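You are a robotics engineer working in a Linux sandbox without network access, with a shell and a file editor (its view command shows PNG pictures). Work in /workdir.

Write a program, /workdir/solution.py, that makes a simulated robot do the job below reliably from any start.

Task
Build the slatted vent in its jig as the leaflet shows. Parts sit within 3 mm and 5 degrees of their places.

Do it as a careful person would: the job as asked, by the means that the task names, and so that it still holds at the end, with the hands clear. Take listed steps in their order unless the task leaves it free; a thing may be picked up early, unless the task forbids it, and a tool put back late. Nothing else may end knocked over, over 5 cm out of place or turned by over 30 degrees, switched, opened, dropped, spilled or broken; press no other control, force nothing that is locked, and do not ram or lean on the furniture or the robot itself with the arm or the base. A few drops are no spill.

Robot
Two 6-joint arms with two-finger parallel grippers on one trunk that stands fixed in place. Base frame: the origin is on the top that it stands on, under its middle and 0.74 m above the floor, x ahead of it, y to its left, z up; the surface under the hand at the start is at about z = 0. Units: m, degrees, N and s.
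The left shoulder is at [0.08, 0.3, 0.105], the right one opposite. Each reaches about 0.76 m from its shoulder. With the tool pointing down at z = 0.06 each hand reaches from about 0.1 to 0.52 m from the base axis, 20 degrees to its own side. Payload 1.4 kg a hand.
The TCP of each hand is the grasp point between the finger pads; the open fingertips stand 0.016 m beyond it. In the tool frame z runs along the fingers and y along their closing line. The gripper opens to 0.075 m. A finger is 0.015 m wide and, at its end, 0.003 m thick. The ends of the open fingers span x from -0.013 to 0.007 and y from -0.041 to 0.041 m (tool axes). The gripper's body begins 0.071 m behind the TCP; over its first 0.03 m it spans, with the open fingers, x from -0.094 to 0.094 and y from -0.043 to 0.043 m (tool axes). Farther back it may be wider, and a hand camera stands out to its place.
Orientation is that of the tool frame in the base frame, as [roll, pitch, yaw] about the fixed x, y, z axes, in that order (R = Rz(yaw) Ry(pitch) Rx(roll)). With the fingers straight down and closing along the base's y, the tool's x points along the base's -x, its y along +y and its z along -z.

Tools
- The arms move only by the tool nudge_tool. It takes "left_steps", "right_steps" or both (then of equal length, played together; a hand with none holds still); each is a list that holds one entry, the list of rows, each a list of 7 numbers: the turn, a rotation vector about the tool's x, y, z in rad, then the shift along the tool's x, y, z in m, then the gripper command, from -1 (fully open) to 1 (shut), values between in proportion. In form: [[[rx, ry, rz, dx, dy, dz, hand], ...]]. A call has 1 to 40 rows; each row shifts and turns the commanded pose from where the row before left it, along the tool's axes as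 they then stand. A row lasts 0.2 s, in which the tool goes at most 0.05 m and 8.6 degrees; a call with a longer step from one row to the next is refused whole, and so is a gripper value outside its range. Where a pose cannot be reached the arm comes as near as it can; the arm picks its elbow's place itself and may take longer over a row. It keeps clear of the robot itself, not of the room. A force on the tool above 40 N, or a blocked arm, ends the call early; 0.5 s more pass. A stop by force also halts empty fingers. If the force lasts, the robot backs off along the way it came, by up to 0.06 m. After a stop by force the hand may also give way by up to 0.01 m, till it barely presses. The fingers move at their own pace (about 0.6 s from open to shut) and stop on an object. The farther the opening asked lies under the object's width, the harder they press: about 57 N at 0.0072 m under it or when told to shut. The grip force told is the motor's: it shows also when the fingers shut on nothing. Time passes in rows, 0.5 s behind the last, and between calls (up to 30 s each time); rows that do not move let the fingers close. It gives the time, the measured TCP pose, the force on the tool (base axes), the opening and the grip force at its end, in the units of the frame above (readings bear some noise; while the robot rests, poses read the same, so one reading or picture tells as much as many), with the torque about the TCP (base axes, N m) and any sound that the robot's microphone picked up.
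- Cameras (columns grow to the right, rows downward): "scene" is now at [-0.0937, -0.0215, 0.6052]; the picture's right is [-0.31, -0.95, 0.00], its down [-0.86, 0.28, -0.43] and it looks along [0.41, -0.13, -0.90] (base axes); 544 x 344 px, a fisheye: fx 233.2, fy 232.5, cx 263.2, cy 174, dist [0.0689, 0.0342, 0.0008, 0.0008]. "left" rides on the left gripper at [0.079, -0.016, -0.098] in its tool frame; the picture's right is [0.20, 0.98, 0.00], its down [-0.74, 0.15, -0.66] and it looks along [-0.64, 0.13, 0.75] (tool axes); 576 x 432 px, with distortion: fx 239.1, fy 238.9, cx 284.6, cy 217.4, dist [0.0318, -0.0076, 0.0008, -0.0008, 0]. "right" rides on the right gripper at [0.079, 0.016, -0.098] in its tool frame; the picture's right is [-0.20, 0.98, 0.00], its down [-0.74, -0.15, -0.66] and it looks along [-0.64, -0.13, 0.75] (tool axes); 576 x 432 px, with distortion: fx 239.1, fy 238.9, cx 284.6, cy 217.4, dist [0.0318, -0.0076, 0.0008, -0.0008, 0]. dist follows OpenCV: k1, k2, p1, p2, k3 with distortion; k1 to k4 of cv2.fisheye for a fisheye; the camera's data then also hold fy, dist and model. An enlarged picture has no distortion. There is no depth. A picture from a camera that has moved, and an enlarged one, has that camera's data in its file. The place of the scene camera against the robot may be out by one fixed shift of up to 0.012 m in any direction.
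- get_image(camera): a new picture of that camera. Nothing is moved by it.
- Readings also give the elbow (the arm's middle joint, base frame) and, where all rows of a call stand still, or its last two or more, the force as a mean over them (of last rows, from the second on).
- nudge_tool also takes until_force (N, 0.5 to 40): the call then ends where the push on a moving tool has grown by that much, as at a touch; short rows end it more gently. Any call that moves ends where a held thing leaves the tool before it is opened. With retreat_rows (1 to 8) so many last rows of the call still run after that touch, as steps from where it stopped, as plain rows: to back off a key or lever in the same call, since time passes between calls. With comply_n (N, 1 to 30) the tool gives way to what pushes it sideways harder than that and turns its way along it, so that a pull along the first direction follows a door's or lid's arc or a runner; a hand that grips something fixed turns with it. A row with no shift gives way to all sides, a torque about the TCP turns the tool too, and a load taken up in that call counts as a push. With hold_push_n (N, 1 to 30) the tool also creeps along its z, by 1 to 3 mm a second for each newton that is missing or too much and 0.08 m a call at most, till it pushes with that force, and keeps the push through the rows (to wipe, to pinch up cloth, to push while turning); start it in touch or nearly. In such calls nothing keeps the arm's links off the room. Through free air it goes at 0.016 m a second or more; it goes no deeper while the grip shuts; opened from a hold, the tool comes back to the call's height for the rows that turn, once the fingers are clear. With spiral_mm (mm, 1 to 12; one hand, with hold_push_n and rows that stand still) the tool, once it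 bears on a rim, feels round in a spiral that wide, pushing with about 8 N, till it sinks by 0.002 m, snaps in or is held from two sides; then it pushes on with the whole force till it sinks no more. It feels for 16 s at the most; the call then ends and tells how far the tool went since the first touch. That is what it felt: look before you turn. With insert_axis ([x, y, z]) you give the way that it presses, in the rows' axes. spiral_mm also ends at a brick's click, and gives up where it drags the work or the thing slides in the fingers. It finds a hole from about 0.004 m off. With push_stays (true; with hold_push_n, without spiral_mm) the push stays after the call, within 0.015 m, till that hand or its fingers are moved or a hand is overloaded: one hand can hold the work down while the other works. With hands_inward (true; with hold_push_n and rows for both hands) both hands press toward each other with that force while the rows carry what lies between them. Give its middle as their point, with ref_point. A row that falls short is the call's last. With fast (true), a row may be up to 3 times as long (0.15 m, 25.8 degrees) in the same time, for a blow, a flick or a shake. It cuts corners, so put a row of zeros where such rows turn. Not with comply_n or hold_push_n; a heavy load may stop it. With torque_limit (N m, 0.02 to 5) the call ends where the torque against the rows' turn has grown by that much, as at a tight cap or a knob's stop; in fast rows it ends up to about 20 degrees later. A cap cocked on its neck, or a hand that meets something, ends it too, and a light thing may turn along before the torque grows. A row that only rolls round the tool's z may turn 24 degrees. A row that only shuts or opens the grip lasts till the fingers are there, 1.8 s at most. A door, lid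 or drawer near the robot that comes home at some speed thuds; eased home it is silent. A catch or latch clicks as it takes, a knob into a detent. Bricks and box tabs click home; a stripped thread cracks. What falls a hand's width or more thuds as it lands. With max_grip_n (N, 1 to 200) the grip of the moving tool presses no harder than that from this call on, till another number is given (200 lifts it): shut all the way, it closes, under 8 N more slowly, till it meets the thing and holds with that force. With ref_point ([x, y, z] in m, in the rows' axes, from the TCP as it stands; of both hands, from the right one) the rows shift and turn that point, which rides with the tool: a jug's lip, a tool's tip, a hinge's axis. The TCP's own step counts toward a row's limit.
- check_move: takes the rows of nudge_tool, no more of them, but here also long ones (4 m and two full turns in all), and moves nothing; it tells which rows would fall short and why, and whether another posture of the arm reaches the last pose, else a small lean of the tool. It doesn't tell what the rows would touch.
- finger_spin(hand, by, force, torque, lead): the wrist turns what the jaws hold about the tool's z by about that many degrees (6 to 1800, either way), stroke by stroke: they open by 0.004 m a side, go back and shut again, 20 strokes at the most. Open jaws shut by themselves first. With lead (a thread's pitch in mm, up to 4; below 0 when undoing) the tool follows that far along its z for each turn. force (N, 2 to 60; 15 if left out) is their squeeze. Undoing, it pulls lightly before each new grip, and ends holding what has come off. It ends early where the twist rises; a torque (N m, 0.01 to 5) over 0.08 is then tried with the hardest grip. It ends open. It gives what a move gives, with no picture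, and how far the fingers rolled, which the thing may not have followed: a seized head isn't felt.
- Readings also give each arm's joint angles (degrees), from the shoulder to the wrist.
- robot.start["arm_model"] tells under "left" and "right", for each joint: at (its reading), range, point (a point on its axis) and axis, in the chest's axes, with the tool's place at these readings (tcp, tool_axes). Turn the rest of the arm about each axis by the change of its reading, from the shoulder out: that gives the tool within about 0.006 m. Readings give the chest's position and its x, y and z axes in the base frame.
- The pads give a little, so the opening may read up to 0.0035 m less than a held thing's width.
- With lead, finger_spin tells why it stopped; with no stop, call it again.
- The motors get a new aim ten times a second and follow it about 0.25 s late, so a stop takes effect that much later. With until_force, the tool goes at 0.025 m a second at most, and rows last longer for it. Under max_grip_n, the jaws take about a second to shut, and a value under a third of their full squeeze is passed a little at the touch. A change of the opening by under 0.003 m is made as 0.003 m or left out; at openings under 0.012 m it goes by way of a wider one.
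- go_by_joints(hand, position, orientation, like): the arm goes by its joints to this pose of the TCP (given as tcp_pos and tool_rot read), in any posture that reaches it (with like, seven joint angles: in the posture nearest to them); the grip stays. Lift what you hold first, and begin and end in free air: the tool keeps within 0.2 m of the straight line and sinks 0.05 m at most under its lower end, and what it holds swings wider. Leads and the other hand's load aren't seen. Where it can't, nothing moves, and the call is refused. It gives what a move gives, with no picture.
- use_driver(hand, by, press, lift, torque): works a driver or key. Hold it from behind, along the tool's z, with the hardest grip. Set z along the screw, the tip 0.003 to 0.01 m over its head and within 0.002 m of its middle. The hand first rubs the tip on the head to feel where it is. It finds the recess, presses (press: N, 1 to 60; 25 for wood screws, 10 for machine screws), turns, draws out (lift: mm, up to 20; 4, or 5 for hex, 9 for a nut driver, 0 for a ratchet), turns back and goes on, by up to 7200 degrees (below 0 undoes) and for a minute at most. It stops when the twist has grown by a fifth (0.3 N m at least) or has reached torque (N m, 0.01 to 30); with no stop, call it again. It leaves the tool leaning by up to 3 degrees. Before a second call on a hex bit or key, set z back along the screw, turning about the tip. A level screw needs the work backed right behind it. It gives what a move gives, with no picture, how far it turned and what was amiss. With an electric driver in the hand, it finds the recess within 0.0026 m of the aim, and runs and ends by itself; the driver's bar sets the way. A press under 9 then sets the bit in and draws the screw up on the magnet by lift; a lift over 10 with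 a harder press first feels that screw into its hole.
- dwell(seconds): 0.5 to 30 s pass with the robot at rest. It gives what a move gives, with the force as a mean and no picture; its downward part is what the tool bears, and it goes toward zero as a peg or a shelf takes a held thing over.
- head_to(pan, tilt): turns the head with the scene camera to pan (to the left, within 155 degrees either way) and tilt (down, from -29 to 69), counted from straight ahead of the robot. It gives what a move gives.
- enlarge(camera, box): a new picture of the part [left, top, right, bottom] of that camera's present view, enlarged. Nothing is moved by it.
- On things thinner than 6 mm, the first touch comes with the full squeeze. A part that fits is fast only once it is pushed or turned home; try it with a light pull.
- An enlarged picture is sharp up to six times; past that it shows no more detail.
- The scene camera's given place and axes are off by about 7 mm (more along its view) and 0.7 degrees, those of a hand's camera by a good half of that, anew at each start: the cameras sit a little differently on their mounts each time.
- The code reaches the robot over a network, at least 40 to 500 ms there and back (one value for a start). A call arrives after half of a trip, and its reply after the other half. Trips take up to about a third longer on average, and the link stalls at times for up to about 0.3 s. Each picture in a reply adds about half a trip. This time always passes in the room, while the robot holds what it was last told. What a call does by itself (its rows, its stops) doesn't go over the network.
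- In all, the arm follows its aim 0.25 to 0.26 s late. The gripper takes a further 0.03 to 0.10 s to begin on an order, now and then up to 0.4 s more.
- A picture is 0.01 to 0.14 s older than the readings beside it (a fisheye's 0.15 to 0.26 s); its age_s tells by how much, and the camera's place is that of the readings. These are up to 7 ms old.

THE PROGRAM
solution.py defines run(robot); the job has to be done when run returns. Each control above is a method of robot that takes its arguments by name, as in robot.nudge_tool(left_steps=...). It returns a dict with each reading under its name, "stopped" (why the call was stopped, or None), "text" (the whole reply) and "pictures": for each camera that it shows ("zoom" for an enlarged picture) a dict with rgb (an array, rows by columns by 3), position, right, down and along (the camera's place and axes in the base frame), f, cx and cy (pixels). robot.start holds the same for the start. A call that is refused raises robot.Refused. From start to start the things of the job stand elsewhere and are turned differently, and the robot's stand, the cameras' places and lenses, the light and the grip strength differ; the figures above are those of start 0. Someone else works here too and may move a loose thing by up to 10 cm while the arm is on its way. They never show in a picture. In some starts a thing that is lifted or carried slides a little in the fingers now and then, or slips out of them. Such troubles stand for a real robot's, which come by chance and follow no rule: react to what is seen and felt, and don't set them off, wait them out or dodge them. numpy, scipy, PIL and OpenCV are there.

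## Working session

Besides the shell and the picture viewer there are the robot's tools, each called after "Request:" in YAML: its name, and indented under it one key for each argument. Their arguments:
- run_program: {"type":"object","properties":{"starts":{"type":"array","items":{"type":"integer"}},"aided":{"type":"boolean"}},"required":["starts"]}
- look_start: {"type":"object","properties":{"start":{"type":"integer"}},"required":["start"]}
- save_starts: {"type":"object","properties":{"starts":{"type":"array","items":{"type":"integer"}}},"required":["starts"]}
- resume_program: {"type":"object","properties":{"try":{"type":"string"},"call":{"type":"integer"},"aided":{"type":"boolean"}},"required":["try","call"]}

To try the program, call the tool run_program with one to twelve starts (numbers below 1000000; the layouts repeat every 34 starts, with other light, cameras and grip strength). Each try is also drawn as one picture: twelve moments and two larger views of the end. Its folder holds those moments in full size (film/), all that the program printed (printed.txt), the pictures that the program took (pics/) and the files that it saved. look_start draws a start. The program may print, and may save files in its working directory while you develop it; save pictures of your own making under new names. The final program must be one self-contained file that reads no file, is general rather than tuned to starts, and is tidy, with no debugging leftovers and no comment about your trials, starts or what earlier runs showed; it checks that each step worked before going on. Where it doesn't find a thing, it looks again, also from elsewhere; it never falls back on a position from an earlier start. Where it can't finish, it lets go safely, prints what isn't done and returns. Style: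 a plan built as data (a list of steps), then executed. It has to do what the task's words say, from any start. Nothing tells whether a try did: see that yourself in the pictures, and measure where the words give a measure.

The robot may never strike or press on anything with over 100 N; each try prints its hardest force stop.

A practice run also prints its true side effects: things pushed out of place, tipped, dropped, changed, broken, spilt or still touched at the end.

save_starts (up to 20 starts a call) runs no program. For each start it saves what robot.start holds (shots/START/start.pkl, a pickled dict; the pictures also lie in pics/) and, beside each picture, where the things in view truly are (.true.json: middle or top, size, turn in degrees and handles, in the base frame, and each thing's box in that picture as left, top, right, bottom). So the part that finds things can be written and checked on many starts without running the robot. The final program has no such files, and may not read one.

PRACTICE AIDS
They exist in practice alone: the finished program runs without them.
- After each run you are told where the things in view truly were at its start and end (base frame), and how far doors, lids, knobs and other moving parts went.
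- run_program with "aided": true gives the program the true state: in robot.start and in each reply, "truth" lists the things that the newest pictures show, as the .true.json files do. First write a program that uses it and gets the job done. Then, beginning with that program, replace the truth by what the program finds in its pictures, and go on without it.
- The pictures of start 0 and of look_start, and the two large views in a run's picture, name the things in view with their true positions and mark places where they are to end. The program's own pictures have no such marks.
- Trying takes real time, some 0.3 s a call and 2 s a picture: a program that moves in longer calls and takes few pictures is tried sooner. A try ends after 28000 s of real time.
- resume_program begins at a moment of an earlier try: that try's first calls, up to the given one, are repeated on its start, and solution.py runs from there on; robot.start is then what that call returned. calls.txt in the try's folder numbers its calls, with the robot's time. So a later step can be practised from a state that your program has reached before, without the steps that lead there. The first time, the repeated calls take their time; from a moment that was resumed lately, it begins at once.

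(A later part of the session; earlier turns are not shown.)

```bash
cd /workdir && ls && wc -l src/*.py && awk 'length>120 {print FILENAME": "FNR}' src/[a-j]_*.py; ls runs | tail -20; cat /tmp/sim_before.txt | head -40
```

```text
ev
lg
lg2
pics
runs
shots
sm
solution.py
src
src_v1
src_v2
src_v3
src_v4
src_v5
src_v6
start0
   206 src/a_geom.py
   138 src/b_parts.py
     9 src/build.py
   296 src/c_see.py
    61 src/d_kin.py
   193 src/debug.py
    65 src/dev.py
   265 src/e_arm.py
     4 src/ed.py
   295 src/f_find.py
    61 src/g_plan.py
   291 src/h_bench.py
   447 src/i_grip.py
   397 src/j_do.py
    21 src/kin0.py
    14 src/mont.py
    49 src/sim0.py
     7 src/truth.py
    13 src/x10.py
    16 src/x8.py
    23 src/x9.py
    45 src/xl2.py
    44 src/xlib.py
  2960 total
025_start26
025_start27
025_start28
025_start29
025_start30
025_start31
026_start30
027_start30
028_start54
028_start55
028_start56
028_start57
028_start58
028_start59
028_start60
028_start61
028_start62
028_start63
028_start64
028_start65
0 0 5s l(312,0,60|0.3)>l0.0 l0.5 l0.0 r2.7 r0.0 r0.0 r0.0 r0.0 r0.0 r3.7:s30 r1.4 r2.0 r0.0 r0.0 l1.3 l1.6 r2.5 r0.9
1 0 24s l0.4 l0.5 l0.0 l2.5 r0.4 r0.0 r0.0 r0.0 r0.0 r3.7:s30 r1.4 r2.0 r0.0 r0.0 l1.3 l1.6 r2.5 r(455,-250,-60|3.3)>r0.9
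2 -0.1 1s l0.9 l1.5 r0.9 r1.7 r0.0 r0.0 r0.0 r0.0 r0.0 r3.7:s30 r0.0 r1.1 r0.0 r0.0 l2.0 l2.5 r1.5 r0.9
3 0 2s l0.4 l0.5 l0.0 l2.8 r0.4 r0.0 r0.0 r0.0 r0.0 r3.7:s30 r1.4 r2.0 r0.0 r0.0 l1.3 l1.6 r2.5 r0.9
4 -0.1 3s l0.9 r2.0 r1.0 r2.8 r0.0 r0.0 r0.0 r0.0 r0.0 r3.7:s30 r0.0 r1.1 r0.0 r0.0 l2.0 l2.5 r1.5 r4.0
5 0 2s l0.4 l0.5 l0.3 l2.2 r0.4 r0.0 r0.0 r0.0 r0.0 r3.7:s30 r1.4 r2.0 r0.0 r0.0 l1.3 l1.6 r2.5 r0.9
6 -0.05 2s r2.6 l1.4 r1.7 r2.2 r0.0 r0.0 r0.0 r0.0 r0.0 r3.7:s30 r0.7 r1.5 r0.0 r0.0 l1.6 l2.0 r2.4 r0.9
7 0 2s l0.4 l0.5 l0.5 l2.2 r0.4 r0.0 r0.0 r0.0 r0.0 r3.7:s30 r1.4 r2.0 r0.0 r0.0 l1.3 l1.6 r2.5 unseen
8 0 2s l0.4 l0.5 l0.2 l2.2 r0.4 r0.0 r0.0 r0.0 r0.0 r3.7:s30 r1.4 r2.0 r0.0 r0.0 l1.3 l1.6 r3.2 r0.9
9 0 10s l0.6 l0.5 l0.3 l2.5 r0.4 r0.0 r0.0 r0.0 r0.0 r3.7:s30 r1.4 r2.0 r0.0 r0.0 l1.3 l1.6 r2.5 r4.6
10 -0.05 2s l0.4 l1.0 l0.1 r2.2 r0.0 r0.0 r0.0 r0.0 r0.0 r3.7:s30 r0.7 r1.5 r0.0 r0.0 l1.6 l2.0 r2.4 r0.9
11 0 2s l0.4 l0.5 l0.1 l2.9 r0.4 r0.0 r0.0 r0.0 r0.0 r3.7:s30 r1.4 r2.0 r0.0 r0.0 l1.3 l1.6 r2.5 r3.6:s4
12 -0.1 1s l0.9 r1.1 r1.5 r2.3 r0.0 r0.0 r0.0 r0.0 r0.0 r3.7:s30 r0.0 r1.1 r0.0 r0.0 l2.0 l2.5 r1.5 r1.1
13 0 2s l0.4 l0.5 l0.0 l2.2 r0.4 r0.0 r0.0 r0.0 r0.0 r3.7:s30 r1.4 r2.0 r0.0 r0.0 l1.3 l1.6 r2.6 r1.1
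14 0 2s l0.4 l0.5 l0.3 l1.5 r0.4 r0.0 r0.0 r0.0 r0.0 r3.7:s30 r1.4 r2.0 r0.0 r0.0 l1.3 l1.6 r2.5 r4.0:s4
15 0 2s l0.4 l0.5 l0.1 l1.5 r0.4 r0.0 r0.0 r0.0 r0.0 r3.7:s30 r1.4 r2.0 r0.0 r0.0 l1.3 l1.6 r2.5 r0.9
16 0.05 62s l0.4 l(230,350,135|0.4)>l0.9 l0.2 l1.6 r0.4 r0.0 r0.0 r0.0 r0.0 r3.7:s30 l1.4 l1.5 r0.4 r0.3 l1.3 l1.2 r(155,-100,105|2.7)>l1.3 r1.3
17 0 26s l0.4 l0.5 l0.2 l2.8 r0.4 r0.0 r0.0 r0.0 r0.0 r3.7:s30 r1.4 r2.0 r0.0 r0.0 l1.3 l1.6 r2.5 raker[-1. -0.](2.4)>r0.9
18 -0.05 22s l0.4 l1.0 l0.7 r3.1 r0.0 r0.0 r0.0 r0.0 r0.0 r3.7:s30 r0.7 r1.5 r0.0 r0.0 l1.6 l2.0 r2.4 raker[-1.  -0.1](2.5)>r0.9
19 -0.05 2s l0.9 l1.0 l1.5 r3.5 r0.0 r0.0 r0.0 r0.0 r0.0 r3.7:s30 r0.7 r1.5 r0.0 r0.0 l1.6 l2.0 r2.4 r0.9
```

```bash
cd /workdir && cat src/j_do.py
```

```text
# ---------------------------------------------------------------- working a held part into its seat

class Seating:
    """Brings the part that an arm holds from above its seat down into it."""

    GAP = 7 * MM
    # The pushes that are tried in turn: how far beyond home each aims (mm), and what helps it.
    PUSHES = ((2, None), (4, None), (5, "shift"), (6, "wiggle"),
              (5, "shift"), (8, "wiggle"), (7, "shift"), (10, "wiggle"))

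    def __init__(self, bench, step, stand):
        self.bench, self.step, self.stand, self.arm, self.part = bench, step, stand, stand.arm, stand.arm.held
        way_out = bench.way_out(step)
        self.axis, self.slide, self.way_in = unit(way_out), np.linalg.norm(way_out), step.ways_in[0]
        heights = apply(bench.seat(step) @ stand.twin, self.part.shape.corners) @ self.axis
        self.lowest = self.part.shape.corners[heights < heights.min() + 0.3 * MM]

    def underside(self):
        """The corners of the part that go in first, in the tool's frame."""
        return apply(self.part.T, self.lowest)

    def tool(self, way=pose()):
        return self.bench.seat(self.step) @ way @ self.stand.twin @ inv(self.part.T)

    def tool_out(self, out, aside=0):
        return shifted(self.tool(), self.axis * out + aside)

    def entry(self):
        return self.tool(self.way_in[0])

    def look(self):
        self.bench.watch_load(self.arm, apply(self.entry(), self.underside()))

    def still_out(self):
        corners = apply(self.part.T, self.part.shape.corners)
        return (apply(self.arm.tool.T, corners) - apply(self.tool(), corners))[:, 2].max() / self.axis[2]

    def has_entered(self):
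        return self.still_out() < self.slide - 2.2 * MM

    def wiggle(self, size, aside=0):
        arm, tool = self.arm, self.tool_out(self.still_out(), aside)
        arm.wiggle(arm.landing(tool, self.underside(), arm.SHOULDER | arm.FINE)[0], size)

    def enter(self):
        """Sets the part on the mouth of its guides and works it in; tells whether it has entered."""
        arm = self.arm
        arm.go([arm.raised(arm.joints_for(self.entry()), self.GAP)], pace=0.01)
        arm.settle(arm.landing(self.entry(), self.underside(), arm.SHOULDER | arm.FINE)[0], arm.FINE)
        shoulder = arm.aim(self.look, self.entry, self.underside, self.step.kind.play * MM / 2)
        arm.way_back = self.axis
        arm.lower(shoulder + 7 * MM / arm.lever(arm.joints))
        if len(self.way_in) > 1:
            arm.follow([arm.joints_for(self.tool(way)) for way in self.way_in[1:]], pace=0.002)
        self.look()
        for size in (0.7, 1.3):
            if not self.has_entered():
                self.wiggle(size)
                arm.lower(arm.joints[1] + 2 * MM / arm.lever(arm.joints))
                self.look()
        return self.has_entered()

    def aside(self, count, remedy):
        """How far to the side the part is pressed in this push; the later the push, the more firmly."""
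        nestle = self.bench.jig.T[:3, :3] @ self.step.nestle * min(1 + count / 2, 2.5)
        along = self.part.world[:3, 0]
        downhill = along * (-np.sign(along[2]) if abs(along[2]) > 0.6 * DEG else (-1) ** (count // 2))
        shift = downhill * (2.5 * MM + 0.3 * np.linalg.norm(nestle)) * (remedy == "shift")
        return nestle + shift

    def push_home(self):
        """Pushes the part home, or nearly. Where one end hangs, it eases off and shifts the part towards the other."""
        arm, short = self.arm, self.stand.short
        for count, (push, remedy) in enumerate(self.PUSHES):
            aside = self.aside(count, remedy)
            if count and aside.any():
                arm.ease(self.tool_out(min(self.still_out() + 0.7 * MM, self.slide - 3.8 * MM), aside))
            aside *= self.still_out() < self.slide - 2.7 * MM
            arm.follow(arm.line(self.tool_out(short - push * MM, aside)), pace=0.005)
            if remedy == "wiggle":
                self.wiggle(0.7, aside)
            self.look()
            if self.still_out() < 1.2 * short + 2.5 * MM:
                return True
            if self.still_out() > self.slide - 1.4 * MM:
                return False
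        return self.still_out() < short + 7.5 * MM

    def back_out(self):
        self.arm.follow(self.arm.line(self.tool_out(self.slide + 3 * MM)), pace=0.004)
        self.arm.way_back = None

    def run(self):
        """Tries up to four times. A part that is only being put aside may then stay where it has come down."""
        for tries_left, way_in in zip((3, 2, 1, 0), itertools.cycle(self.step.ways_in)):
            self.way_in = way_in
            if (self.enter() and self.push_home()) or not (tries_left or self.step.name in STEPS):
                return
            self.back_out()
        raise Setback(f"the {self.step.name} does not go in")


# ---------------------------------------------------------------- doing the job

class Builder:
    """Carries out the steps of the plan, and sets right what goes wrong."""

    # Places of the left hand from the jig (x, y, z, heading, least lean); the right hand's are their mirror images.
    BEARINGS = ((0, 0.1, 0.17, -20, 18), (0.02, 0.04, 0.12, -70, 18))
    LOOKOUTS = ((0.11, 0.2, 0.12, -90, 0), (-0.04, 0.18, 0.13, -90, 0),
                (0.04, 0.28, 0.13, 0, 0), (-0.03, 0.33, 0.13, 70, 0))
    TURNS_FOR_A_STEP = 20

    def __init__(self, robot):
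        self.arms = [Arm(robot, hand) for hand in HANDS]
        self.bench = Bench(robot, self.arms)
        self.planner = Planner(self.bench)
        self.turns = Counter()

    def prepare(self):
        for arm in self.arms:
            arm.calibrate_camera()
            arm.go([arm.raised(arm.joints, 0.1), arm.parked])
            arm.fall_in_step()
        self.bench.find_jig()
        for arm, place in itertools.product(self.arms, self.BEARINGS):
            self.look_from(arm, *place)
        if self.bench.misses_any():
            self.search()

    # -- getting about

    def travel(self, arm, *goals):
        """Takes the arm to the first of these readings to which it has a clear way."""
        route = next(filter(None, (self.planner.route(arm, goal) for goal in goals)), None)
        if not route:
            raise Setback(f"the {arm.hand} arm has no clear way")
        arm.go(route, pace=0.03 if arm.held else 0.04)

    def withdraw(self, arm, distance):
        """Takes the hand back the way it came in, and a little up."""
        tool = shifted(arm.tool.T, arm.way_back * distance)
        line = arm.line(tool) if room_of(arm.joints_for(tool)) > DEG else [arm.raised(arm.joints, distance)]
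        rise = lifted(arm, tool, 0.015, arm.opening, self.planner.obstacles())
        arm.way_back = None
        arm.follow(line + [arm.raised(line[-1], 0.015) if rise is None else rise], pace=0.008)

    def park(self, but=None):
        """Takes the arms out of the way; where one of them hems in the other, it goes first."""
        for arm, other in itertools.permutations(self.arms):
            if arm is not but and not arm.is_parked:
                if not other.is_parked and not self.planner.route(arm, arm.parked):
                    self.travel(other, other.parked)
                self.travel(arm, arm.parked)
            if arm is not but and not arm.in_step:
                arm.fall_in_step()

    def look_from(self, arm, x, y, z, heading, least_lean):
        """Takes the hand to a place, if it can get there, and looks; tells whether it did."""
        side = np.sign(ARM_BASE[arm.hand][1])
        for lean in range(least_lean, 31, 6):
            tool = pointing_down(apply(self.bench.jig.T, (x, side * y, z)), side * heading, lean)
            joints = arm.joints_for(tool)
            if reach_cost(arm, tool) < np.inf and arm.clearance(joints, arm.opening, self.planner.obstacles()) > 0.01:
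                self.park(but=arm)
                self.travel(arm, joints)
                self.bench.look(arm)
                return True
        return False

    def search(self):
        """Looks over the bench with the scene camera and then, while parts are missing, with the hands' cameras."""
        self.park()
        self.bench.survey()
        for arm, place in itertools.product(self.arms, self.LOOKOUTS):
            if self.bench.misses_any() and self.look_from(arm, *place):
                self.bench.survey_by_hand(arm)

    def approach(self, part, stand, sink=0.0):
        """Steers the fingers by sight to their stand at a part, from above."""
        arm = stand.arm
        tips = FINGERTIP + box(both(0.015), both(stand.opening / 2), [0])

        def tool():
            return tilted(part.world @ stand.hold.tool, stand.tilt)

        def look():
            support, count = self.bench.look(arm).support(part)
            if part in self.bench.loose and part.parent is None and count >= 15 and support < 0.3:
                self.bench.forget(part)
                raise Setback(f"the {part.name} is not where it was")
            if self.bench.has_changed:
                raise Setback("a part has been moved")
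            if part.is_adrift and clearance_coming_down(arm, tool(), stand.opening, self.planner.obstacles()) < -4 * MM:
                raise Setback(f"the fingers have no room at the {part.name}")

        self.park(but=arm)
        arm.asked_opening = stand.opening
        self.travel(arm, lifted(arm, tool(), LIFT, stand.opening, self.planner.obstacles()))
        look()
        arm.go([arm.raised(arm.joints_for(tool()), part.kind.grip_depth * MM + 0.012)])
        shoulder = arm.aim(look, tool, lambda: tips, 1.5 * MM)
        arm.way_back = UP
        for _ in range(3):
            arm.lower(shoulder + sink / arm.lever(arm.joints))
            look()
            shoulder = arm.landing(tool(), tips, arm.SHOULDER)[0][1]
            left = (shoulder - arm.joints[1]) * arm.lever(arm.joints)
            if left > 12 * MM:
                raise Setback(f"something is in the way of the {arm.hand} hand")
            if left < 1.5 * MM - sink:
                break

    @staticmethod
    def close_on(part, stand):
        stand.arm.set_opening(0)
        return -4 * MM < stand.arm.opening - width_in(part.kind, stand.hold.tool) < 2.5 * MM

    @staticmethod
    def let_go(arm, opening):
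        """Opens the fingers without strain in the arm."""
        arm.relax()
        arm.set_opening(opening)
        arm.held = None

    # -- the legs of a way

    def pick(self, part, stand):
        arm, is_thin = stand.arm, part.shape.size_in(part.world)[2] < 0.01
        part.T = part.T @ stand.twin
        self.approach(part, stand, sink=2 * MM * is_thin)
        if not self.close_on(part, stand):
            self.bench.forget(part)
            raise Setback(f"the fingers did not close on the {part.name}")
        self.bench.loose.remove(part)
        self.bench.take(arm, part)
        self.bench.watch_load(arm)
        obstacles, start, top = self.planner.obstacles(), arm.tool.T.copy(), min(LIFT, self.bench.headroom(part))
        rise = [lifted(arm, start, share * top, arm.opening, obstacles) for share in (0.1, 0.2, 0.4, 0.7, 1)]
        arm.follow([joints for joints in rise if joints is not None] or [arm.raised(arm.joints, top)], pace=0.012)
        arm.way_back = None
        self.bench.watch_load(arm)

    def seat(self, step, stand):
        arm, part, bench = stand.arm, stand.arm.held, self.bench
        seating = Seating(bench, step, stand)
        self.park(but=arm)
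        self.travel(arm, lifted(arm, seating.entry(), LIFT / 2, arm.opening, self.planner.obstacles()))
        bench.watch_load(arm)
        seating.run()
        self.let_go(arm, stand.opening)
        part.attach(None, spread(1, 1))
        if step.name in STEPS:
            bench.seated[step.name] = part
        else:
            part.T = bench.seat(step) @ stand.twin
            part.cov, part.was_missed = on_a_top(part.T, 2, 1, 0.05), False
            bench.loose.append(part)
        self.withdraw(arm, (part.kind.grip_depth + 8) * MM)
        if step.name in STEPS:
            bench.check_seated(arm, step)
        else:
            bench.look(arm)

    def hand_over(self, place, giver, stand):
        arm, part, bench = stand.arm, giver.held, self.bench
        hold, clear = stand.twin @ stand.hold.tool, (part.kind.grip_depth + 14) * MM
        self.park(but=giver)
        self.travel(giver, giver.joints_for(place @ inv(part.T)))
        bench.watch_load(giver)
        part.is_adrift, part.cov = True, part.cov + spread_from(part.T, giver.tool.cov) + spread(3, 1.5)
        arm.asked_opening = stand.opening
        stand_offs = [arm.joints_for(drawn_back(part.world @ hold, share * Planner.RUN_UP)) for share in (2, 1.5, 1)]
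        self.travel(arm, *[joints for joints in stand_offs if room_of(joints) > 3 * DEG])
        arm.way_back = -arm.tool.T[:3, 2]
        arm.go(arm.line(drawn_back(part.world @ hold, Planner.RUN_UP)), pace=0.012)
        views = bench.watch_offer(arm, giver).views
        if is_jamb(part):
            bench.check_way_round(part, views)
        for back in (clear, clear, clear / 2, 0, 0):
            arm.follow(arm.line(drawn_back(part.world @ hold, back)), pace=0.005)
            bench.watch_offer(arm, giver)
        if not self.close_on(part, stand):
            raise Setback(f"the fingers did not close on the {part.name}")
        part.T = part.T @ stand.twin
        bench.take(arm, part)
        arm.way_back, giver.way_back = None, -giver.tool.T[:3, 2]
        self.let_go(giver, giver.opening + 0.02)
        self.withdraw(giver, Planner.RUN_UP)
        bench.watch_load(arm)

    def push(self, part, stand, shift):
        arm, bench = stand.arm, self.bench
        step = next((STEPS[name] for name, seated in bench.seated.items() if seated is part), None)
        self.approach(part, stand)
        arm.follow(arm.line(shifted(arm.tool.T, shift)), pace=0.005)
        if step:
            part.presses += 1
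            arm.wiggle(arm.joints, 0.5)
        else:
            part.T, bench.has_changed = shifted(part.T, shift - unit(shift) * 0.01), True
        arm.way_back = unit(2 * UP - unit(shift))
        self.withdraw(arm, 0.025)
        if step:
            bench.check_seated(arm, step)

    def let_down(self, arm):
        """Lowers the held part till it meets what is beneath it, and leaves it there."""
        obstacles, points = self.planner.obstacles(), apply(arm.held.world, arm.held.shape.points[::5])
        drop = next(drop for drop in np.arange(0, 1, 2 * MM) if obstacles.distances(points - drop * UP).min() <= 0)
        arm.follow(arm.line(shifted(arm.tool.T, -drop * UP)), pace=0.005)
        self.let_go(arm, arm.opening + 10 * MM)
        arm.way_back, self.bench.has_changed = UP, True
        self.withdraw(arm, 0.03)

    def carry_out(self, way):
        actions = {Pick: self.pick, Seat: self.seat, HandOver: self.hand_over, Push: self.push, LetDown: self.let_down}
        try:
            for leg in way.legs:
                actions[type(leg)](*leg)
        except Setback:
            self.planner.distrust(way)
            raise

    # -- after a setback

    def free_hands(self):
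        """Draws the hands back, puts down what they hold, and parks them."""
        for arm in self.arms:
            if not arm.is_parked:
                arm.relax()
            if arm.has_load:
                arm.held.is_adrift = False
            else:
                arm.held = None
                arm.set_opening(arm.asked_opening or arm.opening + 10 * MM)
            if arm.way_back is not None:
                self.withdraw(arm, 0.06 if arm.held else 0.035)
        for arm in self.arms:
            if arm.held:
                self.attempt(self.park, arm)
                self.carry_out(self.planner.way_to_rest(arm))
        self.park()

    def recover(self, step):
        """Frees the hands, and finds out anew where everything is."""
        self.free_hands()
        self.bench.check_frame()
        self.bench.find_in_seat(step, Bench.CLEARLY_THERE)
        self.search()
        self.bench.find_in_seat(step, Bench.CLEARLY_ABSENT / 2)

    # -- the steps

    def undone(self):
        return [step for step in PLAN if not self.bench.is_home(step)]

    def advance(self, step):
        """Brings a part to the step's seat, or nearer to it."""
        bench, part = self.bench, self.bench.seated.get(step.name)
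        if part and part.presses >= 3:
            bench.loose.append(bench.seated.pop(step.name))
            part.presses, part.is_adrift = 0, True
        if bench.has_changed or bench.missing(step.kind) > 0:
            self.search()
        self.carry_out(self.planner.way_for(step))
        if not self.undone():
            self.park()
            bench.check_frame()

    @staticmethod
    def attempt(action, *arguments):
        """Tells whether the action went through; a refused call or a fit that fails is a setback like any other."""
        try:
            action(*arguments)
            return True
        except Exception as trouble:
            print(f"Setback: {trouble}.")
            return False

    def build(self):
        """Works at the first step that is not done, till all are done or one has had all its turns."""
        while (steps := self.undone()) and self.turns[steps[0].name] < self.TURNS_FOR_A_STEP:
            self.turns[steps[0].name] += 1
            if not self.attempt(self.advance, steps[0]):
                any(self.attempt(self.recover, steps[0]) for _ in range(3))


def run(robot):
    builder = Builder(robot)
    if builder.attempt(builder.prepare) or builder.bench.jig:
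        builder.build()
        any(builder.attempt(builder.free_hands) for _ in range(3))
    undone = ", ".join(step.name for step in builder.undone())
    print(f"Not done: {undone}." if undone else "The vent is built.")
```

```bash
cd /workdir && cat src/a_geom.py src/b_parts.py
```

```text
"""Builds the slatted vent in its jig: jambs, end boards, slats, dowels, long and short facings.

Everything on the bench is a polyhedral model whose pose is fitted to edges in the pictures.
The same fits tell where the hands truly are, so each part is steered by sight to its seat.
"""
import itertools
from collections import Counter, namedtuple

import cv2
import numpy as np
from scipy.optimize import least_squares, linprog
from scipy.spatial import ConvexHull
from scipy.spatial.transform import Rotation

MM = 1e-3
DEG = np.pi / 180
HANDS = ("left", "right")
UP = np.array([0, 0, 1.0])


# ---------------------------------------------------------------- poses

def pose(position=(0, 0, 0), rotation=None):
    T = np.eye(4)
    T[:3, 3] = position
    if rotation is not None:
        T[:3, :3] = rotation
    return T


def turn(vector):
    return cv2.Rodrigues(np.array(vector, float))[0]


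def turn_of(R):
    return Rotation.from_matrix(R[:3, :3]).as_rotvec()


def rot(axis, degrees):
    """A turn about the x, y or z axis, as a pose."""
    return pose(rotation=turn(np.eye(3)["xyz".index(axis)] * degrees * DEG))


def inv(T):
    return pose(-T[:3, :3].T @ T[:3, 3], T[:3, :3].T)


def apply(T, points):
    return np.asarray(points) @ T[:3, :3].T + T[:3, 3]


def step_pose(six):
    """The pose of a step given as shift and rotation vector."""
    return pose(six[:3], turn(six[3:]))


def step_between(A, B):
    """The step from A to B, in A's axes."""
    D = inv(A) @ B
    return np.r_[D[:3, 3], turn_of(D)]


def apart(A, B):
    """Distance and angle between two poses."""
    step = step_between(A, B)
    return np.linalg.norm(step[:3]), np.linalg.norm(step[3:])


def blend(A, B, share):
    return A @ step_pose(step_between(A, B) * share)


def shifted(T, offset):
    return pose(offset) @ T


def unit(vectors):
    vectors = np.asarray(vectors, float)
    return vectors / (np.linalg.norm(vectors, axis=-1, keepdims=True) + 1e-12)


def spread(mm, degrees):
    """Covariance of a pose from standard deviations (one each, or one for every axis)."""
    return np.diag(np.r_[np.ones(3) * mm * MM, np.ones(3) * degrees * DEG] ** 2 + 1e-14)


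def spread_from(T, cov):
    """The covariance of a frame that rides at T in another frame with the given covariance."""
    back = inv(T)
    effect = np.kron(np.eye(2), back[:3, :3])
    effect[:3, 3:] = np.cross(back[:3, 3], back[:3, :3].T).T
    return effect @ cov @ effect.T


# ---------------------------------------------------------------- shapes

def box(xs, ys, zs):
    return np.array(list(itertools.product(xs, ys, zs)), float)


def prism(outline, axis, span):
    """An outline in the other two axes, drawn out along the given one."""
    return np.array([np.insert(np.array(p, float), axis, s) for p in outline for s in span])


def rod(radius, span):
    angles = np.arange(16) * np.pi / 8
    return prism(radius * np.c_[np.cos(angles), np.sin(angles)], 2, span)


class Convex:
    """A convex solid: its corners, its face planes and its edges."""

    def __init__(self, corners):
        hull = ConvexHull(corners)
        self.corners = corners[hull.vertices]
        _, first, face = np.unique(hull.equations.round(6) + 0.0, axis=0,
                                   return_index=True, return_inverse=True)
        self.planes = hull.equations[first]
        face = face.ravel()
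        self.edges = []
        for i, neighbours in enumerate(hull.neighbors):
            for k, j in enumerate(neighbours):
                if i < j and face[i] != face[j]:
                    a, b = corners[np.delete(hull.simplices[i], k)]
                    self.edges.append((a, b, hull.equations[i, :3], hull.equations[j, :3]))


class Shape:
    """A union of convex solids (given in mm), with sample points along its true edges."""

    def __init__(self, solids, colour, holes=(), pitch=4.0):
        self.solids = [Convex(np.array(s, float) * MM) for s in solids]
        self.colour, self.holes = colour, holes
        self.corners = np.vstack([s.corners for s in self.solids])
        self.low, self.high = self.corners.min(0), self.corners.max(0)
        self.planes = np.vstack([s.planes for s in self.solids])
        self.first_plane = np.cumsum([0] + [len(s.planes) for s in self.solids[:-1]])
        rows = np.vstack([self._sample_edge(*edge, pitch * MM)
                          for solid in self.solids for edge in solid.edges])
        rows = self._true_edges(rows)
        self.is_rim = np.r_[np.zeros(len(rows), bool), np.ones(12 * len(holes), bool)]
        rows = np.vstack([rows] + [self._sample_rim(*hole) for hole in holes])
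        self.points, self.reach, self.side_a, self.side_b = np.split(rows, 4, axis=1)
        self.is_smooth = (self.side_a * self.side_b).sum(1) > np.cos(24 * DEG)

    @staticmethod
    def _sample_edge(a, b, side_a, side_b, pitch):
        length = np.linalg.norm(b - a)
        if length < 0.9 * MM:
            return np.zeros((0, 12))
        count = int(np.ceil(length / (pitch * (1 + length / 0.3))))
        points = a + np.outer((np.arange(count) + 0.5) / count, b - a)
        return np.c_[points, np.tile(np.r_[(b - a) / count / 2, side_a, side_b], (count, 1))]

    @staticmethod
    def _sample_rim(centre, radius, up):
        angles = np.arange(12) * 30 * DEG
        out = np.c_[np.cos(angles), np.sin(angles), np.zeros(12)]
        return np.c_[(np.array(centre) + out * radius) * MM, np.cross([0, 0, 1], out) * 0.6 * MM,
                     np.tile([0, 0, up], (12, 1)), -out]

    def _true_edges(self, rows):
        """Drops the samples on seams and in hollow corners, where solids meet."""
        if len(self.solids) == 1:
            return rows
        angles = (np.arange(16) + 0.5) * np.pi / 8
        u = rows[:, 6:9]
        v = np.cross(unit(rows[:, 3:6]), u)
        ring = rows[:, None, :3] + 0.05 * MM * (np.cos(angles)[:, None] * u[:, None]
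                                                + np.sin(angles)[:, None] * v[:, None])
        filled = (self.depth(ring.reshape(-1, 3)) < 0).reshape(-1, 16).sum(1)
        return rows[filled < 8]

    def size_in(self, T):
        """The shape's extent along the axes of a frame in which it has the pose T."""
        return np.ptp(apply(T, self.corners), axis=0)

    def depth(self, points):
        """About the distance of points from the shape; negative inside."""
        heights = points @ self.planes[:, :3].T + self.planes[:, 3]
        return np.maximum.reduceat(heights, self.first_plane, axis=1).min(1)

    def face(self, up):
        """Points all over the side of the shape's box that faces most nearly that way, and where it is hollow."""
        axis = np.abs(up).argmax()
        spans = [np.arange(low + 0.75 * MM, high, 1.5 * MM) for low, high in zip(self.low, self.high)]
        spans[axis] = [self.high[axis] - 0.1 * MM if up[axis] > 0 else self.low[axis] + 0.1 * MM]
        points = box(*spans)
        bored = [np.linalg.norm(points / MM - centre, axis=1) < radius for centre, radius, _ in self.holes]
        return points, np.any(bored + [self.depth(points) > 0], axis=0)

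    def cast(self, origin, rays):
        """How many ray lengths from the origin each ray first meets the shape (inf if never)."""
        found = np.full(len(rays), np.inf)
        with np.errstate(divide="ignore", invalid="ignore"):
            t1, t2 = (self.low - origin) / rays, (self.high - origin) / rays
            leave = np.maximum(t1, t2).min(1)
            near = np.flatnonzero((np.minimum(t1, t2).max(1) <= leave) & (leave > 0))
            if len(near):
                slope = rays[near] @ self.planes[:, :3].T + 1e-15
                t = -(self.planes[:, :3] @ origin + self.planes[:, 3]) / slope
                enter = np.maximum.reduceat(np.where(slope < 0, t, -np.inf), self.first_plane, axis=1)
                leave = np.minimum.reduceat(np.where(slope > 0, t, np.inf), self.first_plane, axis=1)
                found[near] = np.where((enter < leave) & (enter > 0), enter, np.inf).min(1)
        return found


# ---------------------------------------------------------------- the kit, in mm

# Mean and spread of each material's colour against the bench: red over blue, green, brightness (all logs).
COLOURS = {"bench": ((0, 0, -0.1), (0.09, 0.04, 0.5)),
           "jig": ((0.48, -0.065, -0.25), (0.06, 0.025, 0.4)),
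           "holder": ((0.63, 0.01, -0.05), (0.08, 0.028, 0.4)),
           "pine": ((0.72, 0.07, 0.2), (0.13, 0.028, 0.45)),
           "cedar": ((1.12, -0.12, -0.5), (0.16, 0.05, 0.6)),
           "green": ((0.27, 0.3, 0), (0.1, 0.08, 0.6)),
           "paper": ((0.35, -0.01, 0.55), (0.05, 0.025, 0.25)),
           "robot": ((0.31, -0.01, -0.6), (0.07, 0.03, 0.4))}

JIG_TOP, GROOVE_FLOOR, FRAME_TOP = 18.0, 12.0, 58.0
JAMB_X, BOARD_Y, DOWEL_Y = 69.2, 122.2, 136.6
SLAT_MOUTHS = 65.7 - 34.0 * np.arange(6)
SLAT_SLIDE = 52.0
DOWEL_SLIDE = 22.0


def both(half):
    return -half, half


def jig_shape():
    top = (GROOVE_FLOOR, JIG_TOP)
    solids = [box(both(98.1), both(165.3), (0, GROOVE_FLOOR)), box(both(59.6), both(115.4), top)]
    for s in (-1, 1):
        solids += [box((s * 78.75, s * 98.1), both(165.3), top), box(both(78.75), (s * 145.9, s * 165.3), top),
                   box(both(59.6), (s * 129.0, s * 145.9), top)]
    return Shape(solids, "jig")


def jamb_shape(side):
    """A jamb with its housings on the given side: two upright ones and six stopped ones at 45 degrees."""
    face, inner, outer, gap = (3 * side, 9 * side), 115.75, 128.6, 6.65 / np.sqrt(2)
    drop = SLAT_SLIDE / np.sqrt(2)
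    low = 23 - drop - gap / 2
    solids = [box(both(145), (-9 * side, 3 * side), both(23)), box(both(inner), face, (-23, low)),
              box((-145, -outer), face, both(23)), box((outer, 145), face, both(23))]
    left = [(-inner, low), (-inner, 23)]
    for mouth in -SLAT_MOUTHS:
        foot, stop = (mouth - gap - 23 + low, low), (mouth - drop + gap / 2, low)
        solids += [prism(left + [(mouth - gap, 23), foot], 1, face),
                   prism([foot, stop, (stop[0] - gap, low + gap)], 1, face)]
        left = [stop, (mouth + gap, 23)]
    solids.append(prism(left + [(inner, 23), (inner, low)], 1, face))
    return Shape(solids, "pine", [((x, 0, 23), 4.28, 1) for x in both(DOWEL_Y)], pitch=3)


def board_shape(half, ease, taper, colour):
    """A board whose top and bottom edges are eased all round."""
    x, y, z = half
    return Shape([np.vstack([box(both(x), both(y), both(z - taper)),
                             box(both(x - ease), both(y - ease), both(z))])], colour, pitch=3)


def dowel_shape():
    return Shape([np.vstack([rod(4.04, both(17.2)), rod(2.9, both(19))])], "pine", pitch=2)


def facing_shape(half, hole, lap, side):
    """A facing whose ends are halved; they keep the half on the given side."""
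    return Shape([box(both(half), both(18), (0, 6 * side)), box(both(lap), both(18), (0, -6 * side))],
                 "green", [((x, 0, max(0, 6 * side)), 4.66, 1) for x in both(hole)])


# Twins are the turns that leave a part unchanged; play is how far off it may meet its seat and still go in.
# The fingers reach grip_depth down its faces, at one of the offsets along it and with one of the leans.
Kind = namedtuple("Kind", "name shape count twins play grip_depth grip_offsets leans")
HALF_TURNS = [pose(), rot("z", 180)]
BOX_TURNS = HALF_TURNS + [rot("x", 180), rot("y", 180)]
ROD_TURNS = [rot("z", a) @ rot("x", b) for b in (0, 180) for a in range(0, 360, 15)]
LONG_GRIPS, SHORT_GRIPS = (0, 20, -20, 40, -40, 65, -65), (0, 15, -15, 35, -35)
LEANS = (0, 10, -10, 20, -20, 30, 40, 50)
NEAR_JAMB = Kind("near jamb", jamb_shape(1), 1, [pose()], 1.5, 24, LONG_GRIPS, LEANS)
FAR_JAMB = NEAR_JAMB._replace(name="far jamb", shape=jamb_shape(-1))
BOARD = Kind("end board", board_shape((65.55, 6, 23), 1.2, 1.6, "pine"), 2, BOX_TURNS, 1.4, 20, SHORT_GRIPS, LEANS)
SLAT = Kind("slat", board_shape((65.35, 3, 24), 1.1, 2.2, "cedar"), 6, BOX_TURNS, 1.9, 12, (0, 15, -15), LEANS)
DOWEL = Kind("dowel", dowel_shape(), 4, ROD_TURNS, 1.2, 11, (0,), (0, 10, 20, 30, 40))
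LONG_FACING = Kind("long facing", facing_shape(154.5, DOWEL_Y, 118, -1), 2, HALF_TURNS, 1.6, 8.5, LONG_GRIPS, LEANS)
SHORT_FACING = Kind("short facing", facing_shape(87.2, JAMB_X, 50.7, 1), 2, HALF_TURNS, 1.4, 8.5, SHORT_GRIPS, LEANS)
KIT = [NEAR_JAMB, FAR_JAMB, BOARD, SLAT, DOWEL, LONG_FACING, SHORT_FACING]

JIG = jig_shape()
Holder = namedtuple("Holder", "name shape kind places")
RACK = Holder("slat rack", Shape([box(both(76), both(113.8), (0, 15.7))], "holder"), SLAT,
              [pose((0, (95 - 38 * k) * MM, 28 * MM)) for k in range(6)])
BLOCK_HOLES = [57 - 38 * k for k in range(4)]
BLOCK = Holder("dowel block", Shape([box(both(18.1), both(76.3), (0, 14))], "holder",
                                    [((0, y, 14), 4.3, 1) for y in BLOCK_HOLES]), DOWEL,
               [pose((0, y * MM, 22 * MM)) for y in BLOCK_HOLES])
HOLDERS = (RACK, BLOCK)

# The bench's two shelves, from the jig; and the leaflet, from the middle of its foot.
SHELF_BOARDS = [((248, 657), (115, 132))] + [(ys, (0, 115)) for ys in ((248, 266), (441, 459), (637, 657))]
SHELVES = [Shape([box((281, 530), side * np.array(ys), zs)], "pine", pitch=200)
           for side in (-1, 1) for ys, zs in SHELF_BOARDS]
SHELF_UNDERSIDE = 0.115
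BENCH_AREA = (0.34, -0.585, 0.705)
LEAFLET = Shape([box((0, 60), both(230), (-30, 340))], "paper", pitch=200)
LEAFLET_LEAN = 23


# ---------------------------------------------------------------- the robot's own shapes, in mm

FINGERTIP = np.array([1, 0, 16]) * MM
FULL_OPENING = 0.075


def finger_shape(side, near_rail):
    """A finger with its pad at y = 0; its carriage rides on the rail near the camera or on the other."""
    tip, knee = box((-4.9, 6.6), (0, 2.8), [16]), box((-29.5, 7.8), (0.8, 7.2), [-13])
    shoulder = box((-71.5, 7.2), (4.4, 24.4), [-52.7])
    solids = [np.vstack([tip, knee]), np.vstack([knee, shoulder]), box((-93, 7.2), (4.4, 24.4), (-62, -52.7)),
              box((-27.6, 7.2) if near_rail else (-93, -44.5), (-33.5, 24.4), (-67.7, -62))]
    return Shape([solid * [1, side, 1] for solid in solids], "robot", pitch=3)


def camera_shape(mount):
    """A hand's camera and the bar that carries it, in the tool's frame."""
    case = apply(mount, box(both(14), both(14), (-22, -3)) * MM) / MM
    joint = box(both(5.5), both(5.5), both(5.5))
    return Shape([case, np.vstack([joint + case.mean(0) - (0, 0, 3), joint + (-44, 0, -133)])], "robot", pitch=8)


FINGERS = {hand: [finger_shape(side, (side > 0) == (hand == "left")) for side in (-1, 1)] for hand in HANDS}
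PALM = Shape([box((-96, 4), both(44), (-86, -69)), rod(34, (-190, -86)) + [-44, 0, 0],
              box((-95, -70), both(16), (-112, -86))], "robot", pitch=12)
STAND = [Shape([solid], "robot", pitch=200) for solid in (
    box(both(58), both(58), (0, 40)), box((-110, 30), both(35), (0, 660)),
    box((25, 100), (190, 410), (0, 10)), box((25, 100), (-410, -190), (0, 10)))]
LINK_SHAPES = [Shape([solid], "robot", pitch=30) for solid in (
    box(both(60), both(60), (-105, 40)),
    box(both(45), both(50), (-40, 305)),
    np.vstack([box((-85, 40), both(45), (-40, 60)), box((-100, -20), both(45), (270, 280))]),
    box(both(70), both(42), (-35, 110)))]
```

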